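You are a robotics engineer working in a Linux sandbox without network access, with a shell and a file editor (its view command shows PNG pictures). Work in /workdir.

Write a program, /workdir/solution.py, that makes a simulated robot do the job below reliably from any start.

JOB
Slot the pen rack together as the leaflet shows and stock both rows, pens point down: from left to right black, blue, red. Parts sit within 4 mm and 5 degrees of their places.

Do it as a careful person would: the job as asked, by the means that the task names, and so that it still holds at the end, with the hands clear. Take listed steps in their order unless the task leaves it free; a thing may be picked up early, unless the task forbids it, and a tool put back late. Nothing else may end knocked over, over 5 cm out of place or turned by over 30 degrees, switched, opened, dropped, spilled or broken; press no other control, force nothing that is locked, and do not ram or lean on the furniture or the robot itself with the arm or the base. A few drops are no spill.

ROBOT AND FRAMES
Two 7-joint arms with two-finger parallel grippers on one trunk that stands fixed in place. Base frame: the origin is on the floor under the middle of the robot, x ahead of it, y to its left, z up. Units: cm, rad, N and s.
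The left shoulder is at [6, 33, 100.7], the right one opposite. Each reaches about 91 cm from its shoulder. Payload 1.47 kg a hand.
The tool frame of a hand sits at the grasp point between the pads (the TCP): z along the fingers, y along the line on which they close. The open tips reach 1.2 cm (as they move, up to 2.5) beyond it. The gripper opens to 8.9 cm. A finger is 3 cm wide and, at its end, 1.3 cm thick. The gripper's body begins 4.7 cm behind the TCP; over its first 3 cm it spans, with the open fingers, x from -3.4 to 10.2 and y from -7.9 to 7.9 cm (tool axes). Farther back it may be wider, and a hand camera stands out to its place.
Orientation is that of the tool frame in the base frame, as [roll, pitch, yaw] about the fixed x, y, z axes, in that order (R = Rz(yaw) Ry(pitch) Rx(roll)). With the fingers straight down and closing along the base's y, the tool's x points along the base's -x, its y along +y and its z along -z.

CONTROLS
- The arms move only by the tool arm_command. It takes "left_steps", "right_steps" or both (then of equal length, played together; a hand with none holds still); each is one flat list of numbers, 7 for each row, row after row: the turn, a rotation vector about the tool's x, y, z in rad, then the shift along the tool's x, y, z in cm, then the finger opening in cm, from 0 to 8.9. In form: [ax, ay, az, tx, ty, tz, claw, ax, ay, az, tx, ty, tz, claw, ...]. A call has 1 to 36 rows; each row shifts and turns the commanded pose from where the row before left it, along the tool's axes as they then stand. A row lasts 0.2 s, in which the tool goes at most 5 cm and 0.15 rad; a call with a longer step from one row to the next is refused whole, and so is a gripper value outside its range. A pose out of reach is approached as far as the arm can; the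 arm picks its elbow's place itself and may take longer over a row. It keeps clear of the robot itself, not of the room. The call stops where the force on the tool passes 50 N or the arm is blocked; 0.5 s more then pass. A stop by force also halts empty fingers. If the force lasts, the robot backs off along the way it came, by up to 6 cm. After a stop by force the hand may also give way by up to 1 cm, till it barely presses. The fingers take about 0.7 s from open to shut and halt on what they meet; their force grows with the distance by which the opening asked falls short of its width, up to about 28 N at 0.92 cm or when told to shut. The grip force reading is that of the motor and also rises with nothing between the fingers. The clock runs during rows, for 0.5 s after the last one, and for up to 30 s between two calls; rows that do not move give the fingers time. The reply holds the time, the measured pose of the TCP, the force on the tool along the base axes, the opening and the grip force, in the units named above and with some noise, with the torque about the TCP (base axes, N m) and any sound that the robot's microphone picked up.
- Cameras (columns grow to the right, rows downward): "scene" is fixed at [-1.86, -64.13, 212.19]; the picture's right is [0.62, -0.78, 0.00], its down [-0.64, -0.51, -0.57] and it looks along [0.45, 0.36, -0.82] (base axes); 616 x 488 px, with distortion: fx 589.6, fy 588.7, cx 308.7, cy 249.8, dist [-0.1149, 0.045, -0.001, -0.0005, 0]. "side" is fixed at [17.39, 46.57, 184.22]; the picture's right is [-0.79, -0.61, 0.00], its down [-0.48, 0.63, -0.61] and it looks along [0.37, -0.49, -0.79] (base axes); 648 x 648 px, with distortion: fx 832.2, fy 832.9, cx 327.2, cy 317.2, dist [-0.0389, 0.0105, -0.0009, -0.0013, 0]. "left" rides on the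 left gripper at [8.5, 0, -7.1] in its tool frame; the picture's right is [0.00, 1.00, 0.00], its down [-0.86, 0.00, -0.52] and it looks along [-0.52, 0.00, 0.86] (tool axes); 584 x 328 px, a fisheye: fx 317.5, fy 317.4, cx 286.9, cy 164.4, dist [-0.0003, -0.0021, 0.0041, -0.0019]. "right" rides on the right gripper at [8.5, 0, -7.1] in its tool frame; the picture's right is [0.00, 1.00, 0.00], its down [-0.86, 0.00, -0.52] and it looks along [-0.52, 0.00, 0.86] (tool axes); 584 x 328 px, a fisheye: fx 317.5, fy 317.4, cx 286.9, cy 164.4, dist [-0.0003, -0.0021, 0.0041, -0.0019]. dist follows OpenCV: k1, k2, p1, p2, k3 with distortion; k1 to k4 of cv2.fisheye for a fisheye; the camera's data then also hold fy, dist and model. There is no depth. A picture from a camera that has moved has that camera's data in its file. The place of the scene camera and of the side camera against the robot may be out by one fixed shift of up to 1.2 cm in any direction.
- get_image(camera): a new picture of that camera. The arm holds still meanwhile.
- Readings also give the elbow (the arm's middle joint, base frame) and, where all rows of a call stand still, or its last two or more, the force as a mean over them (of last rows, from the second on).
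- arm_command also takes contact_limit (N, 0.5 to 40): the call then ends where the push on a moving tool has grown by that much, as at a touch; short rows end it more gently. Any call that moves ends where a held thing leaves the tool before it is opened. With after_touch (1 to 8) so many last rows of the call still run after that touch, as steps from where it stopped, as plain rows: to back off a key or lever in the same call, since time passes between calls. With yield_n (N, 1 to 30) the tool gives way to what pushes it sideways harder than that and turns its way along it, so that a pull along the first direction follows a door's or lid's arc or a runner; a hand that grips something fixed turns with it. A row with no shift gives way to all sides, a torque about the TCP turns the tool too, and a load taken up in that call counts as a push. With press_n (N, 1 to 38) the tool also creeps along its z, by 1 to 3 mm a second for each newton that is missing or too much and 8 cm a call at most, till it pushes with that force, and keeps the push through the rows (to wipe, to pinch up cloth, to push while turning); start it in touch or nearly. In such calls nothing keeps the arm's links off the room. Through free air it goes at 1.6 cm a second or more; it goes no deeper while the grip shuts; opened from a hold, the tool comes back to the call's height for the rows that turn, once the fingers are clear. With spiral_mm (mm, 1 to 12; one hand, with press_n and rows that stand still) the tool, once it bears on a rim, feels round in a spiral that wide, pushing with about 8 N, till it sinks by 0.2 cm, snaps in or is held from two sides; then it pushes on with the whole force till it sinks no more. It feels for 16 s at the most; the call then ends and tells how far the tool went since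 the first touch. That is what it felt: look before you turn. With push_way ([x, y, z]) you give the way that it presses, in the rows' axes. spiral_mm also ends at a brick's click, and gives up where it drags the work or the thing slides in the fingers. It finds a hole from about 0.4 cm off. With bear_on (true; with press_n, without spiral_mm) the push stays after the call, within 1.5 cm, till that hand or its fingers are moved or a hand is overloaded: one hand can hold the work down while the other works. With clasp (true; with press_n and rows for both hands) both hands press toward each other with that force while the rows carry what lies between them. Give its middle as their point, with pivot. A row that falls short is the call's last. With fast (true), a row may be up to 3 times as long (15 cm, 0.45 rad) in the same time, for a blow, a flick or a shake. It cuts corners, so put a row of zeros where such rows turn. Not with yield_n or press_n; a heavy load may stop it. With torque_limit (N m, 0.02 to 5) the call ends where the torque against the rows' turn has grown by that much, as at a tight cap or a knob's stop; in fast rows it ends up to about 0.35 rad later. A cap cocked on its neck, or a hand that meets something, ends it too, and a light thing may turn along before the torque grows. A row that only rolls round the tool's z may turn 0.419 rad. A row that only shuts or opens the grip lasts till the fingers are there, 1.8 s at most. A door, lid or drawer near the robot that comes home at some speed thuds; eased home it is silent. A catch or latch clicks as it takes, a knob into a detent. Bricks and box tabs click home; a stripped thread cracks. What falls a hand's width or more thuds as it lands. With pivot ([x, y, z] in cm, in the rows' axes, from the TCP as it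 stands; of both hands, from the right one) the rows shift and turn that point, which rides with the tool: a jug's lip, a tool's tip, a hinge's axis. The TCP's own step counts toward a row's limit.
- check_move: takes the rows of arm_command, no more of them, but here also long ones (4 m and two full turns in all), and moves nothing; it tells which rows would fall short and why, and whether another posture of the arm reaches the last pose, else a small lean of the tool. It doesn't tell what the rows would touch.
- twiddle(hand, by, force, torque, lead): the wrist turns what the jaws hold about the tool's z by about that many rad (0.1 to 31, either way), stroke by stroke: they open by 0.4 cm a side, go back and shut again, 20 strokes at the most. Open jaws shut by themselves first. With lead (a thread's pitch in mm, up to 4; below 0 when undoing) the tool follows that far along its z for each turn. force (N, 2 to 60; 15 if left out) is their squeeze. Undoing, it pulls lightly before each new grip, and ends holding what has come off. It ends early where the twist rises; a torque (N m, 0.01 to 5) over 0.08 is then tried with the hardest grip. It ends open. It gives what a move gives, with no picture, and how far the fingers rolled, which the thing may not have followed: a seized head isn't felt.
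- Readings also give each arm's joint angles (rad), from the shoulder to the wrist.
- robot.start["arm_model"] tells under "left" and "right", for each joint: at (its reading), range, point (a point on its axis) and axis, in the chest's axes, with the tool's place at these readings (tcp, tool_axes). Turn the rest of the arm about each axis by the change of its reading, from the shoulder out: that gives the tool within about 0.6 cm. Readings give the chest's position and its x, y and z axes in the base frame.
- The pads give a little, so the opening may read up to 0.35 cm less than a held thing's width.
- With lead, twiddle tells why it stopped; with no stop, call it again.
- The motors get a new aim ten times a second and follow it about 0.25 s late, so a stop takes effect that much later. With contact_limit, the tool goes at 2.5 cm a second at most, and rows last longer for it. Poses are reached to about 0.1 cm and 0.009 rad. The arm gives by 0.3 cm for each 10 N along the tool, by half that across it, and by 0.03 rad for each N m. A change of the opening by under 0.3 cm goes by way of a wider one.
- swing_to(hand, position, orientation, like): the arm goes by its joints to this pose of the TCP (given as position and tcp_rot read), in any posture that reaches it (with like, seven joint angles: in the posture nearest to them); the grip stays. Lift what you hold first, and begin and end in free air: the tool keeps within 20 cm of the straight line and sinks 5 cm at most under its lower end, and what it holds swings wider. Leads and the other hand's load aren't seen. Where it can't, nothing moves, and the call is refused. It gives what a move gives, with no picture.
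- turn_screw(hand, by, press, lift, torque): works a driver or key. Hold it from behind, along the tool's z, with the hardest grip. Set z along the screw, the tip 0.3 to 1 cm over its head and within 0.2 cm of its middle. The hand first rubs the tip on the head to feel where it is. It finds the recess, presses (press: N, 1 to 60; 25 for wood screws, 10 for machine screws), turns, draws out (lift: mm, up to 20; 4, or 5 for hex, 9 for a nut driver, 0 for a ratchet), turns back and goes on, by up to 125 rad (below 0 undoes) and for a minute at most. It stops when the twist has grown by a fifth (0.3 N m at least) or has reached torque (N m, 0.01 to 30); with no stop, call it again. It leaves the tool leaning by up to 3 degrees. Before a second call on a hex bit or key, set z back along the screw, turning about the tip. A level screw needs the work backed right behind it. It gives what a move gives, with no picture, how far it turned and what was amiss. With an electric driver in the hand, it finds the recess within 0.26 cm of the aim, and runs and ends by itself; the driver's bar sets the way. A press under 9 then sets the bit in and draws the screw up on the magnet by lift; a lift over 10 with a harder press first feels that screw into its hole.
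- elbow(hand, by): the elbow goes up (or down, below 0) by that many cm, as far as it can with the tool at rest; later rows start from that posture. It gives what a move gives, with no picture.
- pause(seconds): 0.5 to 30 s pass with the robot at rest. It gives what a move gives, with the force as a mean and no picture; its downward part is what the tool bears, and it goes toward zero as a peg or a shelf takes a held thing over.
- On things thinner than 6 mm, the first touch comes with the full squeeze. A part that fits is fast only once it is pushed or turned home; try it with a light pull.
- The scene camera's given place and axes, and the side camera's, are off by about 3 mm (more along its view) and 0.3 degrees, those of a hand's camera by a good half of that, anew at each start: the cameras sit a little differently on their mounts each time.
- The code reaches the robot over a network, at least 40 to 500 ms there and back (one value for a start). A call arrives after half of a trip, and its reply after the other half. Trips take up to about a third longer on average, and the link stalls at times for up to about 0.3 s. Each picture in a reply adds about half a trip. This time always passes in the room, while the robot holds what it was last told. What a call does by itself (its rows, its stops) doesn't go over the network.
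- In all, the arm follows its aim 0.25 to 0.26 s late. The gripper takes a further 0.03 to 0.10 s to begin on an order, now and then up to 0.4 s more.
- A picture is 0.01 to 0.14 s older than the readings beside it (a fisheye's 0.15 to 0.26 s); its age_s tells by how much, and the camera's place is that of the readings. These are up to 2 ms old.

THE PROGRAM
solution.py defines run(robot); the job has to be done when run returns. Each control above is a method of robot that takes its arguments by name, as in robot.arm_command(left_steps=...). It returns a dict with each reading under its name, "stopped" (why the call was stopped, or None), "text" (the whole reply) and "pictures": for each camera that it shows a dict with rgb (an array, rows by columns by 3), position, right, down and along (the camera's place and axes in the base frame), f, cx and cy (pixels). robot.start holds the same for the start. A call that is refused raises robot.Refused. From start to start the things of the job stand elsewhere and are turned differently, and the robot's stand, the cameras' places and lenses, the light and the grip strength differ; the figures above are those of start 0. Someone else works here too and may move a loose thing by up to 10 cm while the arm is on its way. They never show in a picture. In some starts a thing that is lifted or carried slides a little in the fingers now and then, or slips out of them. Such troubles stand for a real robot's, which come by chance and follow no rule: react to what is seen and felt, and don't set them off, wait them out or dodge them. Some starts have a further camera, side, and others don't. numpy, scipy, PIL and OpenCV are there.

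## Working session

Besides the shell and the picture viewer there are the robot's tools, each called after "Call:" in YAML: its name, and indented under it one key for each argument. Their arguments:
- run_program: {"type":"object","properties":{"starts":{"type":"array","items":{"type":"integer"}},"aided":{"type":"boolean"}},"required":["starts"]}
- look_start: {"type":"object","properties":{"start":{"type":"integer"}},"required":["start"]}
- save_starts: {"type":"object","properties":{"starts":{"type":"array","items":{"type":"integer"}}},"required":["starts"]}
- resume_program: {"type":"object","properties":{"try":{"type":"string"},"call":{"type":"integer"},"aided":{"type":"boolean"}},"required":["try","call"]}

Start 0 reads:
time: 0.0
left_position: [38.38, 56.56, 108.7]
left_tcp_rot: [-3.142, 0.0, 3.141]
left_contact_force: [0.3, 0.1, 0.4]
left_moment: [0.0, 0.01, -0.01]
left_finger_gap: 8.86
left_finger_force: 0.1
left_joint angles: [-0.599, -0.264, -0.026, 1.97, -0.007, 1.435, 2.519]
left_elbow: [3.58, 31.63, 130.57]
right_position: [31.78, -63.65, 109.65]
right_tcp_rot: [-3.141, 0.0, -3.142]
right_contact_force: [1.0, 0.5, -0.3]
right_moment: [-0.01, 0.02, 0.0]
right_finger_gap: 8.88
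right_finger_force: 0.1
right_joint angles: [-0.417, -0.283, -0.38, 1.937, -0.105, 1.468, 2.367]
right_elbow: [2.2, -33.45, 130.22]
chest position: [-0.02, 0.0, 100.71]
chest axes: [[1.0, 0.0, 0.0], [0.0, 1.0, 0.0], [0.0, 0.0, 1.0]]
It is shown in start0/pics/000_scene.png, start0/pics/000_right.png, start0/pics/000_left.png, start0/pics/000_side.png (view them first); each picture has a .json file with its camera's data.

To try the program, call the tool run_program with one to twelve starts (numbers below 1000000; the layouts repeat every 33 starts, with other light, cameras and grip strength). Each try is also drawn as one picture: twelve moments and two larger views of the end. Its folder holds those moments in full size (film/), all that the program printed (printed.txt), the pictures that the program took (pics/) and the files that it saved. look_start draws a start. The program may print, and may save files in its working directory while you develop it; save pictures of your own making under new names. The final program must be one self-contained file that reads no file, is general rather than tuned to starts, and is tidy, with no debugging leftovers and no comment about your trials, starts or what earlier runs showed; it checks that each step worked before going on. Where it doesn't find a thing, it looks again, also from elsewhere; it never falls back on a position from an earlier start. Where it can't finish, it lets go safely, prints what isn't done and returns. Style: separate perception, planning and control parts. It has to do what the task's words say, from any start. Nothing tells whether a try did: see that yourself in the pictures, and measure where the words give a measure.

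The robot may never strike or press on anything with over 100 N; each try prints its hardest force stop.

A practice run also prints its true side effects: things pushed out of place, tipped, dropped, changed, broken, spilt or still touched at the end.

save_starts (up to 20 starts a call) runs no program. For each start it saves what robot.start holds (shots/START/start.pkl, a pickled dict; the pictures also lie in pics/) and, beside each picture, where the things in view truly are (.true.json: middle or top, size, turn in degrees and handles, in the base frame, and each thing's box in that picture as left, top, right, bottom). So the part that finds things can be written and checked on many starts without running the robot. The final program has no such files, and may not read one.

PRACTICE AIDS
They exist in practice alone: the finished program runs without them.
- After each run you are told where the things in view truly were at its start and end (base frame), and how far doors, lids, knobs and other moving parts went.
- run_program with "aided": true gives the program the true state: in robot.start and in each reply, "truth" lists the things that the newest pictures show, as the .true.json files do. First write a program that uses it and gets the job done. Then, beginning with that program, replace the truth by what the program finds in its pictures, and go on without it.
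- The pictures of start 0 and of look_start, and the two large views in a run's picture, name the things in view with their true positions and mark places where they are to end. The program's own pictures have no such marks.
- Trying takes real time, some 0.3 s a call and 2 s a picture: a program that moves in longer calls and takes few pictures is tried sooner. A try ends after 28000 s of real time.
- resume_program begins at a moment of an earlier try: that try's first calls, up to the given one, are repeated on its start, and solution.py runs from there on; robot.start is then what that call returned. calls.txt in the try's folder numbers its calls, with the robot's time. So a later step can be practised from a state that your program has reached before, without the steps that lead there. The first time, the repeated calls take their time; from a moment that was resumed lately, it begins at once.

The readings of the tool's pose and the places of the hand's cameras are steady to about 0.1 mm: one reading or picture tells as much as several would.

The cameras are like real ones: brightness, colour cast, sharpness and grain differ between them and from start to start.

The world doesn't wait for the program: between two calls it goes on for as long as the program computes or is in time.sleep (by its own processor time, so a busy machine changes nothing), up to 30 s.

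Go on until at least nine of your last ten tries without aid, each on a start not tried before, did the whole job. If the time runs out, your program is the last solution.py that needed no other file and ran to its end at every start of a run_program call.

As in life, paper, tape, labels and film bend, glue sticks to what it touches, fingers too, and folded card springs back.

```bash
cd /workdir; ls -laR . | head -60; nproc; free -g; python3 -c "import cv2, scipy, numpy; print(cv2.__version__, scipy.__version__, numpy.__version__)"; python3 --version
```

```text
.:
total 16
drwxr-xr-x  4 agent agent 4096 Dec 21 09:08 .
drwxr-xr-x 22 root  root  4096 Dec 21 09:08 ..
drwxr-xr-x  2 agent agent 4096 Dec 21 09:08 pics
drwxr-xr-x  3 agent agent 4096 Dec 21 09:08 start0

./pics:
total 8
drwxr-xr-x 2 agent agent 4096 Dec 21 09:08 .
drwxr-xr-x 4 agent agent 4096 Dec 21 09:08 ..

./start0:
total 12
drwxr-xr-x 3 agent agent 4096 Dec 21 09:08 .
drwxr-xr-x 4 agent agent 4096 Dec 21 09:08 ..
drwxr-xr-x 2 agent agent 4096 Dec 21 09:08 pics

./start0/pics:
total 1388
drwxr-xr-x 2 agent agent   4096 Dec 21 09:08 .
drwxr-xr-x 3 agent agent   4096 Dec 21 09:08 ..
-rw-r--r-- 1 agent agent    272 Jan  1  1970 000_left.json
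-rw-r--r-- 1 agent agent 250790 Jan  1  1970 000_left.png
-rw-r--r-- 1 agent agent    272 Jan  1  1970 000_right.json
-rw-r--r-- 1 agent agent 226140 Jan  1  1970 000_right.png
-rw-r--r-- 1 agent agent    274 Jan  1  1970 000_scene.json
-rw-r--r-- 1 agent agent 398775 Jan  1  1970 000_scene.png
-rw-r--r-- 1 agent agent    276 Jan  1  1970 000_side.json
-rw-r--r-- 1 agent agent 510782 Jan  1  1970 000_side.png
2
               total        used        free      shared  buff/cache   available
Mem:               3           0           3           0           0           3
Swap:              0           0           0
4.12.0 1.16.1 2.3.5
Python 3.13.15
```

View /workdir/start0/pics/000_scene.png

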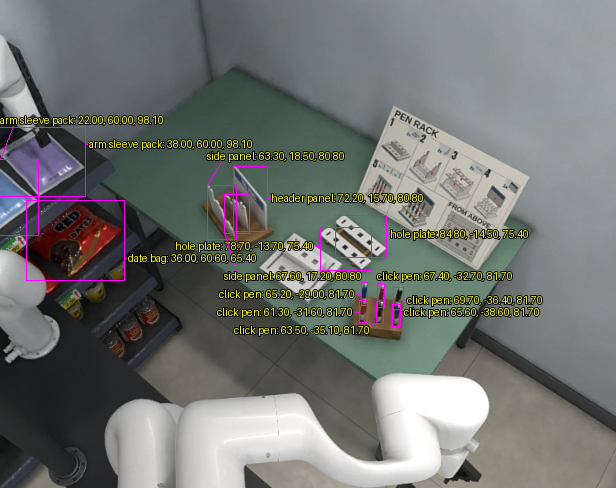

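View /workdir/start0/pics/000_side.png

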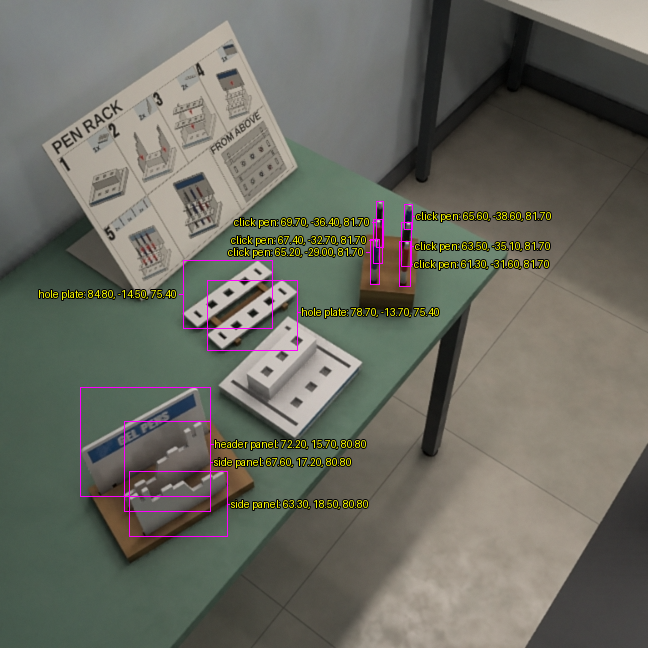

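View /workdir/start0/pics/000_left.png

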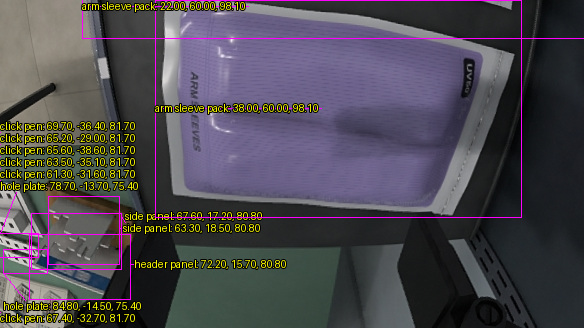

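View /workdir/start0/pics/000_right.png

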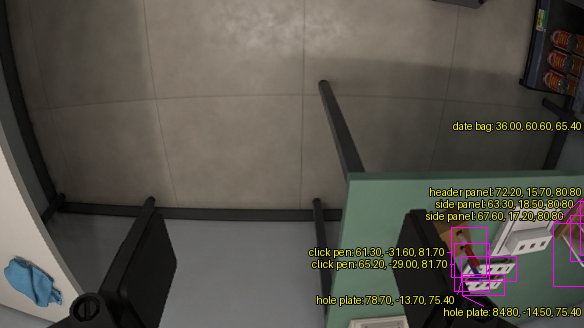

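Call:
save_starts:
  starts: [0,1,2,3,4,5,6,7,8,9,10,11,12,13,14,15,16,17,18,19]

```text
shots/0: start.pkl, pics/000_scene.true.json, pics/000_right.true.json, pics/000_left.true.json, pics/000_side.true.json
shots/1: start.pkl, pics/000_scene.true.json, pics/000_right.true.json, pics/000_left.true.json, pics/000_side.true.json
shots/2: start.pkl, pics/000_scene.true.json, pics/000_right.true.json, pics/000_left.true.json, pics/000_side.true.json
shots/3: start.pkl, pics/000_scene.true.json, pics/000_right.true.json, pics/000_left.true.json, pics/000_side.true.json
shots/4: start.pkl, pics/000_scene.true.json, pics/000_right.true.json, pics/000_left.true.json, pics/000_side.true.json
shots/5: start.pkl, pics/000_scene.true.json, pics/000_right.true.json, pics/000_left.true.json, pics/000_side.true.json
shots/6: start.pkl, pics/000_scene.true.json, pics/000_right.true.json, pics/000_left.true.json, pics/000_side.true.json
shots/7: start.pkl, pics/000_scene.true.json, pics/000_right.true.json, pics/000_left.true.json, pics/000_side.true.json
shots/8: start.pkl, pics/000_scene.true.json, pics/000_right.true.json, pics/000_left.true.json, pics/000_side.true.json
shots/9: start.pkl, pics/000_scene.true.json, pics/000_right.true.json, pics/000_left.true.json, pics/000_side.true.json
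shots/10: start.pkl, pics/000_scene.true.json, pics/000_right.true.json, pics/000_left.true.json, pics/000_side.true.json
shots/11: start.pkl, pics/000_scene.true.json, pics/000_right.true.json, pics/000_left.true.json, pics/000_side.true.json
shots/12: start.pkl, pics/000_scene.true.json, pics/000_right.true.json, pics/000_left.true.json, pics/000_side.true.json
shots/13: start.pkl, pics/000_scene.true.json, pics/000_right.true.json, pics/000_left.true.json, pics/000_side.true.json
shots/14: start.pkl, pics/000_scene.true.json, pics/000_right.true.json, pics/000_left.true.json, pics/000_side.true.json
shots/15: start.pkl, pics/000_scene.true.json, pics/000_right.true.json, pics/000_left.true.json, pics/000_side.true.json
shots/16: start.pkl, pics/000_scene.true.json, pics/000_right.true.json, pics/000_left.true.json, pics/000_side.true.json
shots/17: start.pkl, pics/000_scene.true.json, pics/000_right.true.json, pics/000_left.true.json, pics/000_side.true.json
shots/18: start.pkl, pics/000_scene.true.json, pics/000_right.true.json, pics/000_left.true.json, pics/000_side.true.json
shots/19: start.pkl, pics/000_scene.true.json, pics/000_right.true.json, pics/000_left.true.json, pics/000_side.true.json
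```

```bash
cd /workdir; cat start0/pics/*.json; ls -R shots | head -40
```

```text
{"position": [29.85, 56.72, 115.81], "right": [0.0008, 1.0, 0.0001], "down": [0.8561, -0.0007, 0.5167], "along": [0.5167, -0.0003, -0.8561], "f": 317.5, "cx": 286.9, "cy": 164.4, "fy": 317.4, "dist": [-0.0003, -0.0021, 0.0041, -0.0019], "model": "fisheye", "age_s": 0.244}{"position": [23.33, -63.64, 116.75], "right": [0.0009, 1.0, 0.0007], "down": [0.8563, -0.0011, 0.5165], "along": [0.5165, 0.0001, -0.8563], "f": 317.5, "cx": 286.9, "cy": 164.4, "fy": 317.4, "dist": [-0.0003, -0.0021, 0.0041, -0.0019], "model": "fisheye", "age_s": 0.214}{"position": [-1.86, -64.13, 212.19], "right": [0.6248, -0.7808, 0.0], "down": [-0.6411, -0.513, -0.5708], "along": [0.4457, 0.3566, -0.8211], "f": 589.6, "cx": 308.7, "cy": 249.8, "fy": 588.7, "dist": [-0.1149, 0.045, -0.001, -0.0005, 0], "model": "radial", "age_s": 0.076}{"position": [17.39, 46.57, 184.22], "right": [-0.7938, -0.6081, 0.0], "down": [-0.4798, 0.6263, -0.6145], "along": [0.3737, -0.4878, -0.7889], "f": 832.2, "cx": 327.2, "cy": 317.2, "fy": 832.9, "dist": [-0.0389, 0.0105, -0.0009, -0.0013, 0], "model": "radial", "age_s": 0.11}shots:
0
1
10
11
12
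13
14
15
16
17
18
19
2
3
4
5
6
7
8
9

shots/0:
pics
start.pkl

shots/0/pics:
000_left.json
000_left.png
000_left.true.json
000_right.json
000_right.png
000_right.true.json
000_scene.json
000_scene.png
000_scene.true.json
000_side.json
000_side.png
000_side.true.json
```

```bash
cd /workdir; cat shots/0/pics/000_scene.true.json; echo; python3 -c "
import pickle
d=pickle.load(open('shots/0/start.pkl','rb'))
for k,v in d.items():
    if k=='pictures':
        for c,p in v.items(): print(c,{a:(b.shape if hasattr(b,'shape') else b) for a,b in p.items()})
    else: print(k,v)
"
```

```text
{"time_s": 0.0, "things": [{"name": "side panel", "centre": [63.3, 18.5, 80.8], "size": [0.5, 12.9, 12.4], "yaw": -18.0, "tilt": 0, "foot_top_z": [74.6, 87.0], "box": [207, 185, 236, 239]}, {"name": "hole plate", "centre": [78.7, -13.7, 75.4], "size": [16.6, 3.8, 0.5], "yaw": -98.0, "tilt": 0, "foot_top_z": [75.2, 75.7], "box": [320, 227, 371, 270]}, {"name": "side panel", "centre": [67.6, 17.2, 80.8], "size": [0.5, 12.9, 12.4], "yaw": 162.0, "tilt": 0, "foot_top_z": [74.6, 87.0], "box": [224, 194, 249, 233]}, {"name": "hole plate", "centre": [84.8, -14.5, 75.4], "size": [16.6, 3.8, 0.5], "yaw": -98.0, "tilt": 0, "foot_top_z": [75.2, 75.7], "box": [335, 215, 386, 257]}, {"name": "header panel", "centre": [72.2, 15.7, 80.8], "size": [17.6, 0.5, 12.5], "yaw": -108.0, "tilt": 3, "foot_top_z": [74.6, 87.1], "box": [233, 166, 267, 231]}, {"name": "click pen", "centre": [61.3, -31.6, 81.7], "size": [1.3, 1.1, 14.2], "yaw": -59.0, "tilt": 0, "foot_top_z": [74.6, 88.8], "box": [359, 300, 367, 322]}, {"name": "click pen", "centre": [63.5, -35.1, 81.7], "size": [1.3, 1.1, 14.2], "yaw": 11.0, "tilt": 0, "foot_top_z": [74.6, 88.8], "box": [376, 301, 383, 323]}, {"name": "click pen", "centre": [65.6, -38.6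, 81.7], "size": [1.3, 1.1, 14.2], "yaw": 81.0, "tilt": 0, "foot_top_z": [74.6, 88.8], "box": [392, 304, 400, 326]}, {"name": "click pen", "centre": [65.2, -29.0, 81.7], "size": [1.3, 1.1, 14.2], "yaw": 151.0, "tilt": 0, "foot_top_z": [74.6, 88.8], "box": [361, 282, 367, 305]}, {"name": "click pen", "centre": [67.4, -32.7, 81.7], "size": [1.3, 1.1, 14.2], "yaw": -139.0, "tilt": 0, "foot_top_z": [74.6, 88.8], "box": [377, 284, 384, 307]}, {"name": "click pen", "centre": [69.7, -36.4, 81.7], "size": [1.3, 1.1, 14.2], "yaw": -69.0, "tilt": 0, "foot_top_z": [74.6, 88.8], "box": [393, 287, 403, 309]}, {"name": "arm sleeve pack", "centre": [38.0, 60.0, 98.1], "size": [14.1, 23.3, 2.2], "yaw": -6.0, "tilt": 0, "foot_top_z": [97.0, 99.2], "box": [-4, 127, 85, 196]}, {"name": "arm sleeve pack", "centre": [22.0, 60.0, 98.1], "size": [14.0, 23.2, 2.2], "yaw": -1.0, "tilt": 0, "foot_top_z": [97.0, 99.2], "box": [-12, 159, 38, 235]}, {"name": "date bag", "centre": [36.0, 60.6, 65.4], "size": [22.9, 24.4, 4.8], "yaw": 3.0, "tilt": 0, "foot_top_z": [63.0, 67.8], "box": [26, 200, 124, 280]}]}
stopped None
text time: 0.0
left_position: [38.38, 56.56, 108.7]
left_tcp_rot: [-3.142, 0.0, 3.141]
left_contact_force: [0.3, 0.1, 0.4]
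left_moment: [0.0, 0.01, -0.01]
left_finger_gap: 8.86
left_finger_force: 0.1
left_joint angles: [-0.599, -0.264, -0.026, 1.97, -0.007, 1.435, 2.519]
left_elbow: [3.58, 31.63, 130.57]
right_position: [31.78, -63.65, 109.65]
right_tcp_rot: [-3.141, 0.0, -3.142]
right_contact_force: [1.0, 0.5, -0.3]
right_moment: [-0.01, 0.02, 0.0]
right_finger_gap: 8.88
right_finger_force: 0.1
right_joint angles: [-0.417, -0.283, -0.38, 1.937, -0.105, 1.468, 2.367]
right_elbow: [2.2, -33.45, 130.22]
chest position: [-0.02, 0.0, 100.71]
chest axes: [[1.0, 0.0, 0.0], [0.0, 1.0, 0.0], [0.0, 0.0, 1.0]]
time 0.0
left_position [38.38, 56.56, 108.7]
left_tcp_rot [-3.142, 0.0, 3.141]
left_contact_force [0.3, 0.1, 0.4]
left_moment [0.0, 0.01, -0.01]
left_finger_gap 8.86
left_finger_force 0.1
left_joint angles [-0.599, -0.264, -0.026, 1.97, -0.007, 1.435, 2.519]
left_elbow [3.58, 31.63, 130.57]
right_position [31.78, -63.65, 109.65]
right_tcp_rot [-3.141, 0.0, -3.142]
right_contact_force [1.0, 0.5, -0.3]
right_moment [-0.01, 0.02, 0.0]
right_finger_gap 8.88
right_finger_force 0.1
right_joint angles [-0.417, -0.283, -0.38, 1.937, -0.105, 1.468, 2.367]
right_elbow [2.2, -33.45, 130.22]
chest position [-0.02, 0.0, 100.71]
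chest axes [[1.0, 0.0, 0.0], [0.0, 1.0, 0.0], [0.0, 0.0, 1.0]]
scene {'position': (3,), 'right': (3,), 'down': (3,), 'along': (3,), 'f': 589.6, 'cx': 308.7, 'cy': 249.8, 'fy': 588.7, 'dist': (5,), 'model': 'radial', 'age_s': 0.076, 'rgb': (488, 616, 3)}
right {'position': (3,), 'right': (3,), 'down': (3,), 'along': (3,), 'f': 317.5, 'cx': 286.9, 'cy': 164.4, 'fy': 317.4, 'dist': (4,), 'model': 'fisheye', 'age_s': 0.214, 'rgb': (328, 584, 3)}
left {'position': (3,), 'right': (3,), 'down': (3,), 'along': (3,), 'f': 317.5, 'cx': 286.9, 'cy': 164.4, 'fy': 317.4, 'dist': (4,), 'model': 'fisheye', 'age_s': 0.244, 'rgb': (328, 584, 3)}
side {'position': (3,), 'right': (3,), 'down': (3,), 'along': (3,), 'f': 832.2, 'cx': 327.2, 'cy': 317.2, 'fy': 832.9, 'dist': (5,), 'model': 'radial', 'age_s': 0.11, 'rgb': (648, 648, 3)}
arm_model {'left': {'at': [-0.5983, -0.26267, -0.02618, 1.96995, -0.00681, 1.43431, 2.51903], 'range': [[-3.05433, 3.05433], [-2.02458, 2.05949], [-3.05433, 3.05433], [-0.05236, 3.15905], [-3.05433, 3.05433], [-1.65806, 3.10669], [-3.05433, 3.05433]], 'point': [[6.0, 33.0, 0.0], [6.0, 33.0, 0.0], [-0.29, 28.71, 28.29], [3.82, 31.68, 29.66], [32.21, 52.13, 32.68], [32.21, 52.13, 32.68], [38.39, 56.56, 22.98]], 'axis': [[0.0, 0.0, -1.0], [-0.5632, 0.8263, 0.0], [0.2146, 0.1463, -0.9657], [-0.5839, 0.8118, -0.0068], [-0.8048, -0.5777, 0.136], [-0.5831, 0.8124, 0.0], [0.0, 0.0, 1.0]], 'slides': [False, False, False, False, False, False, False], 'tcp': [38.39, 56.56, 8.0], 'tool_axes': [[-1.0, 0.0, 0.0], [0.0, 1.0, 0.0], [0.0, 0.0, -1.0]]}, 'right': {'at': [-0.41783, -0.28187, -0.38135, 1.93749, -0.10402, 1.468, 2.36667], 'range': [[-3.05433, 3.05433], [-2.02458, 2.05949], [-3.05433, 3.05433], [-0.05236, 3.15905], [-3.05433, 3.05433], [-1.65806, 3.10669], [-3.05433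, 3.05433]], 'point': [[6.0, -33.0, 0.0], [6.0, -33.0, 0.0], [-1.45, -29.69, 28.14], [2.03, -33.38, 29.5], [26.39, -58.34, 33.62], [26.39, -58.34, 33.62], [31.81, -63.65, 23.92]], 'axis': [[0.0, 0.0, 1.0], [0.4058, 0.914, 0.0], [-0.2543, 0.1129, 0.9605], [0.7034, 0.7032, 0.1035], [0.7108, -0.6957, -0.1034], [0.6995, 0.7146, 0.0003], [-0.0003, 0.0007, -1.0]], 'slides': [False, False, False, False, False, False, False], 'tcp': [31.81, -63.64, 8.94], 'tool_axes': [[-1.0, -0.0003, 0.0003], [-0.0003, 1.0, 0.0007], [-0.0003, 0.0007, -1.0]]}}
```

Call:
save_starts:
  starts: [20,21,22,23,24,25,26,27,28,29,30,31,32]

```text
shots/20: start.pkl, pics/000_scene.true.json, pics/000_right.true.json, pics/000_left.true.json, pics/000_side.true.json
shots/21: start.pkl, pics/000_scene.true.json, pics/000_right.true.json, pics/000_left.true.json, pics/000_side.true.json
shots/22: start.pkl, pics/000_scene.true.json, pics/000_right.true.json, pics/000_left.true.json, pics/000_side.true.json
shots/23: start.pkl, pics/000_scene.true.json, pics/000_right.true.json, pics/000_left.true.json, pics/000_side.true.json
shots/24: start.pkl, pics/000_scene.true.json, pics/000_right.true.json, pics/000_left.true.json, pics/000_side.true.json
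shots/25: start.pkl, pics/000_scene.true.json, pics/000_right.true.json, pics/000_left.true.json, pics/000_side.true.json
shots/26: start.pkl, pics/000_scene.true.json, pics/000_right.true.json, pics/000_left.true.json, pics/000_side.true.json
shots/27: start.pkl, pics/000_scene.true.json, pics/000_right.true.json, pics/000_left.true.json, pics/000_side.true.json
shots/28: start.pkl, pics/000_scene.true.json, pics/000_right.true.json, pics/000_left.true.json, pics/000_side.true.json
shots/29: start.pkl, pics/000_scene.true.json, pics/000_right.true.json, pics/000_left.true.json, pics/000_side.true.json
shots/30: start.pkl, pics/000_scene.true.json, pics/000_right.true.json, pics/000_left.true.json, pics/000_side.true.json
shots/31: start.pkl, pics/000_scene.true.json, pics/000_right.true.json, pics/000_left.true.json, pics/000_side.true.json
shots/32: start.pkl, pics/000_scene.true.json, pics/000_right.true.json, pics/000_left.true.json, pics/000_side.true.json
```

```bash
cd /workdir; mkdir -p dev v; cat > dev/summ.py <<'E'
import pickle,json,glob,numpy as np
for s in range(33):
    d=pickle.load(open(f'shots/{s}/start.pkl','rb'))
    T={}
    for f in glob.glob(f'shots/{s}/pics/*.true.json'):
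        for t in json.load(open(f))['things']:
            T[(t['name'],tuple(t['centre']))]=t
    print('==',s,list(d['pictures']),'L',d['left_position'],d['left_tcp_rot'],'R',d['right_position'],d['right_tcp_rot'],d['chest position'])
    p=d['pictures']['scene']; print('   scene',p['position'],p['rgb'].shape,p['f'], 'hand',d['pictures']['left']['rgb'].shape,d['pictures']['left']['f'],d['pictures']['left']['model'])
    for k,t in sorted(T.items()):
        print('   ',t['name'],t['centre'],t['size'],t['yaw'],t['tilt'])
E
python3 dev/summ.py > v/summ.txt; head -150 v/summ.txt
```

```text
== 0 ['scene', 'right', 'left', 'side'] L [38.38, 56.56, 108.7] [-3.142, 0.0, 3.141] R [31.78, -63.65, 109.65] [-3.141, 0.0, -3.142] [-0.02, 0.0, 100.71]
   scene [ -1.86 -64.13 212.19] (488, 616, 3) 589.6 hand (328, 584, 3) 317.5 fisheye
    arm sleeve pack [22.0, 60.0, 98.1] [14.0, 23.2, 2.2] -1.0 0
    arm sleeve pack [38.0, 60.0, 98.1] [14.1, 23.3, 2.2] -6.0 0
    click pen [61.3, -31.6, 81.7] [1.3, 1.1, 14.2] -59.0 0
    click pen [63.5, -35.1, 81.7] [1.3, 1.1, 14.2] 11.0 0
    click pen [65.2, -29.0, 81.7] [1.3, 1.1, 14.2] 151.0 0
    click pen [65.6, -38.6, 81.7] [1.3, 1.1, 14.2] 81.0 0
    click pen [67.4, -32.7, 81.7] [1.3, 1.1, 14.2] -139.0 0
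    click pen [69.7, -36.4, 81.7] [1.3, 1.1, 14.2] -69.0 0
    date bag [36.0, 60.6, 65.4] [22.9, 24.4, 4.8] 3.0 0
    header panel [72.2, 15.7, 80.8] [17.6, 0.5, 12.5] -108.0 3
    hole plate [78.7, -13.7, 75.4] [16.6, 3.8, 0.5] -98.0 0
    hole plate [84.8, -14.5, 75.4] [16.6, 3.8, 0.5] -98.0 0
    side panel [63.3, 18.5, 80.8] [0.5, 12.9, 12.4] -18.0 0
    side panel [67.6, 17.2, 80.8] [0.5, 12.9, 12.4] 162.0 0
== 1 ['scene', 'right', 'left', 'side'] L [43.29, 26.43, 108.07] [-3.141, 0.0, -3.141] R [45.81, -65.85, 105.61] [3.141, 0.0, -3.141] [0.02, 0.0, 100.7]
   scene [  8.27 -87.09 192.31] (488, 616, 3) 589.6 hand (328, 584, 3) 317.5 fisheye
    click pen [54.5, -21.1, 81.7] [1.3, 1.1, 14.2] 25.0 0
    click pen [56.2, -17.5, 81.7] [1.3, 1.1, 14.2] -45.0 0
    click pen [57.8, -13.7, 81.7] [1.3, 1.1, 14.2] -115.0 0
    click pen [58.6, -23.3, 81.7] [1.3, 1.1, 14.2] -125.0 0
    click pen [60.3, -19.4, 81.7] [1.3, 1.1, 14.2] 165.0 0
    click pen [62.2, -15.5, 81.7] [1.3, 1.1, 14.2] 95.0 0
    header panel [66.5, 26.6, 80.8] [17.6, 0.5, 12.5] -90.0 3
    hole plate [72.9, -3.1, 75.4] [16.6, 3.8, 0.5] -94.0 0
    hole plate [79.1, -3.5, 75.4] [16.6, 3.8, 0.5] -94.0 0
    panel holder [61.6, 26.6, 75.0] [20.0, 12.5, 2.0] -90.0 0
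    pen rack base [61.0, 2.0, 76.7] [17.0, 15.1, 5.4] -90.0 0
    side panel [57.1, 26.6, 80.8] [0.5, 12.9, 12.4] 0.0 0
    side panel [61.6, 26.6, 80.8] [0.5, 12.9, 12.4] -180.0 0
== 2 ['scene', 'right', 'left', 'side'] L [47.44, 23.99, 100.82] [-3.141, 0.0, -3.141] R [35.33, -60.27, 101.69] [-3.142, 0.0, -3.142] [0.02, 0.0, 100.72]
   scene [ 31.11 -65.09 169.94] (488, 616, 3) 589.6 hand (328, 584, 3) 317.5 fisheye
    click pen [54.2, -26.3, 81.7] [1.3, 1.1, 14.2] 22.0 0
    click pen [56.2, -22.7, 81.7] [1.3, 1.1, 14.2] -48.0 0
    click pen [58.0, -19.0, 81.7] [1.3, 1.1, 14.2] -118.0 0
    click pen [58.3, -28.7, 81.7] [1.3, 1.1, 14.2] -128.0 0
    click pen [60.2, -24.9, 81.7] [1.3, 1.1, 14.2] 162.0 0
    click pen [62.3, -21.1, 81.7] [1.3, 1.1, 14.2] 92.0 0
    header panel [74.9, 23.4, 80.8] [17.6, 0.5, 12.5] -92.0 3
    hole plate [74.5, -0.9, 75.4] [16.6, 3.8, 0.5] -96.0 0
    hole plate [80.6, -1.5, 75.4] [16.6, 3.8, 0.5] -96.0 0
    panel holder [70.1, 23.6, 75.0] [20.0, 12.5, 2.0] -92.0 0
    pen rack base [61.0, 2.0, 76.7] [17.0, 15.1, 5.4] -90.0 0
    side panel [65.6, 23.8, 80.8] [0.5, 12.9, 12.4] -2.0 0
    side panel [70.1, 23.6, 80.8] [0.5, 12.9, 12.4] 178.0 0
== 3 ['scene', 'right', 'left', 'side'] L [45.43, 66.31, 100.46] [-3.142, 0.0, 3.142] R [33.95, -61.68, 104.87] [-3.141, 0.0, -3.141] [-0.0, 0.02, 100.72]
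   scene [ 79.39 -96.29 148.  ] (488, 616, 3) 504.4 hand (328, 584, 3) 317.5 fisheye
    arm sleeve pack [1.0, 65.0, 98.1] [14.0, 23.1, 2.1] 4.0 0
    arm sleeve pack [17.0, 65.0, 98.1] [14.0, 23.2, 2.2] -1.0 0
    arm sleeve pack [33.0, 65.0, 98.1] [14.1, 23.3, 2.2] -6.0 0
    click pen [63.4, -22.2, 81.7] [1.3, 1.1, 14.2] -70.0 0
    click pen [64.9, -26.0, 81.7] [1.3, 1.1, 14.2] 0.0 0
    click pen [66.2, -29.8, 81.7] [1.3, 1.1, 14.2] 70.0 0
    click pen [67.8, -20.3, 81.7] [1.3, 1.1, 14.2] 140.0 0
    click pen [69.2, -24.4, 81.7] [1.3, 1.1, 14.2] -150.0 0
    click pen [70.7, -28.4, 81.7] [1.3, 1.1, 14.2] -80.0 0
    date bag [31.0, 65.6, 65.4] [22.9, 24.4, 4.8] 3.0 0
    header panel [69.0, 17.8, 80.8] [17.6, 0.5, 12.5] -98.0 3
    hole plate [75.3, -7.1, 75.4] [16.6, 3.8, 0.5] -83.0 0
    hole plate [81.5, -6.3, 75.4] [16.6, 3.8, 0.5] -83.0 0
    side panel [59.8, 19.1, 80.8] [0.5, 12.9, 12.4] -8.0 0
    side panel [64.2, 18.5, 80.8] [0.5, 12.9, 12.4] 172.0 0
== 4 ['scene', 'right', 'left', 'side'] L [41.18, 21.12, 106.68] [-3.141, 0.0, 3.141] R [38.0, -57.07, 108.59] [-3.142, 0.0, -3.142] [-0.01, -0.01, 100.69]
   scene [ 34.86  44.6  174.33] (488, 616, 3) 552.5 hand (328, 584, 3) 317.5 fisheye
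    click pen [62.3, -19.7, 81.7] [1.3, 1.1, 14.2] 40.0 0
    click pen [63.0, -15.7, 81.7] [1.3, 1.1, 14.2] -30.0 0
    click pen [63.5, -11.6, 81.7] [1.3, 1.1, 14.2] -100.0 0
    click pen [66.9, -20.7, 81.7] [1.3, 1.1, 14.2] -110.0 0
    click pen [67.5, -16.4, 81.7] [1.3, 1.1, 14.2] -180.0 0
    click pen [68.2, -12.2, 81.7] [1.3, 1.1, 14.2] 110.0 0
    header panel [69.4, 31.5, 80.8] [17.6, 0.5, 12.5] -71.0 3
    hole plate [81.5, 1.0, 75.4] [16.6, 3.8, 0.5] -71.0 0
    hole plate [87.4, 3.0, 75.4] [16.6, 3.8, 0.5] -71.0 0
    panel holder [64.8, 30.0, 75.0] [20.0, 12.5, 2.0] -71.0 0
    pen rack base [66.0, 7.0, 76.7] [17.0, 15.1, 5.4] -90.0 0
    side panel [60.6, 28.5, 80.8] [0.5, 12.9, 12.4] 19.0 0
    side panel [64.8, 30.0, 80.8] [0.5, 12.9, 12.4] -161.0 0
== 5 ['scene', 'right', 'left', 'side'] L [28.75, 65.95, 104.61] [-3.141, 0.0, 3.141] R [40.48, -53.38, 109.05] [3.141, 0.0, -3.141] [0.0, -0.0, 100.72]
   scene [ 15.44 -58.18 173.49] (488, 616, 3) 589.6 hand (328, 584, 3) 317.5 fisheye
    arm sleeve pack [6.0, 80.0, 98.1] [14.0, 23.1, 2.1] 4.0 0
    arm sleeve pack [22.0, 80.0, 98.1] [14.0, 23.2, 2.2] -1.0 0
    arm sleeve pack [38.0, 80.0, 98.1] [14.1, 23.3, 2.2] -6.0 0
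    click pen [60.0, -9.9, 81.7] [1.3, 1.1, 14.2] 42.0 0
    click pen [60.7, -5.9, 81.7] [1.3, 1.1, 14.2] -28.0 0
    click pen [61.1, -1.8, 81.7] [1.3, 1.1, 14.2] -98.0 0
    click pen [64.7, -10.8, 81.7] [1.3, 1.1, 14.2] -108.0 0
    click pen [65.2, -6.6, 81.7] [1.3, 1.1, 14.2] -178.0 0
    click pen [65.8, -2.3, 81.7] [1.3, 1.1, 14.2] 112.0 0
    date bag [36.0, 80.6, 65.4] [22.9, 24.4, 4.8] 3.0 0
    header panel [70.7, 36.4, 80.8] [17.6, 0.5, 12.5] -82.0 3
    hole plate [82.8, 17.7, 75.4] [16.6, 3.8, 0.5] -76.0 0
    hole plate [88.8, 19.3, 75.4] [16.6, 3.8, 0.5] -76.0 0
    side panel [61.4, 35.1, 80.8] [0.5, 12.9, 12.4] 8.0 0
    side panel [65.9, 35.7, 80.8] [0.5, 12.9, 12.4] -172.0 0
== 6 ['scene', 'right', 'left', 'side'] L [46.96, 25.89, 99.18] [3.142, 0.0, 3.141] R [38.47, -56.43, 107.44] [3.142, 0.0, -3.141] [0.0, 0.0, 100.69]
   scene [ 40.82 -90.01 147.49] (488, 616, 3) 589.6 hand (328, 584, 3) 317.5 fisheye
    click pen [64.6, -15.4, 81.7] [1.3, 1.1, 14.2] 39.0 0
    click pen [65.4, -11.4, 81.7] [1.3, 1.1, 14.2] -31.0 0
    click pen [66.0, -7.4, 81.7] [1.3, 1.1, 14.2] -101.0 0
    click pen [69.2, -16.5, 81.7] [1.3, 1.1, 14.2] -111.0 0
    click pen [69.9, -12.2, 81.7] [1.3, 1.1, 14.2] 179.0 0
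    click pen [70.7, -8.0, 81.7] [1.3, 1.1, 14.2] 109.0 0
    header panel [72.6, 27.9, 80.8] [17.6, 0.5, 12.5] -110.0 3
    hole plate [79.6, -3.4, 75.4] [16.6, 3.8, 0.5] -90.0 0
    hole plate [85.8, -3.4, 75.4] [16.6, 3.8, 0.5] -90.0 0
    panel holder [68.0, 29.5, 75.0] [20.0, 12.5, 2.0] -110.0 0
    pen rack base [66.0, 7.0, 76.7] [17.0, 15.1, 5.4] -90.0 0
    side panel [63.8, 31.0, 80.8] [0.5, 12.9, 12.4] -20.0 0
    side panel [68.0, 29.5, 80.8] [0.5, 12.9, 12.4] 160.0 0
== 7 ['scene', 'right', 'left', 'side'] L [34.72, 60.89, 99.52] [-3.142, 0.0, 3.141] R [44.19, -21.74, 108.46] [3.141, 0.0, 3.141] [0.0, 0.01, 100.69]
   scene [ 43.56 -68.72 144.01] (488, 616, 3) 589.6 hand (328, 584, 3) 317.5 fisheye
    arm sleeve pack [22.0, 65.0, 98.1] [14.0, 23.2, 2.2] -1.0 0Traceback (most recent call last):
  File "/workdir/dev/summ.py", line 11, in <module>
    print('   ',t['name'],t['centre'],t['size'],t['yaw'],t['tilt'])
                                      ~^^^^^^^^
KeyError: 'size'
```

```bash
cd /workdir; python3 -c "
import cv2,numpy as np
for k in range(3):
    ims=[]
    for s in range(k*12,min(33,k*12+12)):
        im=cv2.imread(f'shots/{s}/pics/000_scene.png'); im=cv2.resize(im,(500,400),interpolation=cv2.INTER_AREA); cv2.putText(im,str(s),(5,25),0,1,(0,0,255),2); ims.append(im)
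    while len(ims)<12: ims.append(ims[0]*0)
    cv2.imwrite(f'v/scenes{k}.png',np.vstack([np.hstack(ims[i*4:i*4+4]) for i in range(3)]))
im=cv2.imread('shots/0/pics/000_side.png')
cv2.imwrite('v/leaf0.png',cv2.resize(im[10:310,30:310],None,fx=4,fy=4,interpolation=cv2.INTER_CUBIC))
cv2.imwrite('v/parts0.png',cv2.resize(im[180:570,60:440],None,fx=3.2,fy=3.2,interpolation=cv2.INTER_CUBIC))
"
```

```text
(no output)
```

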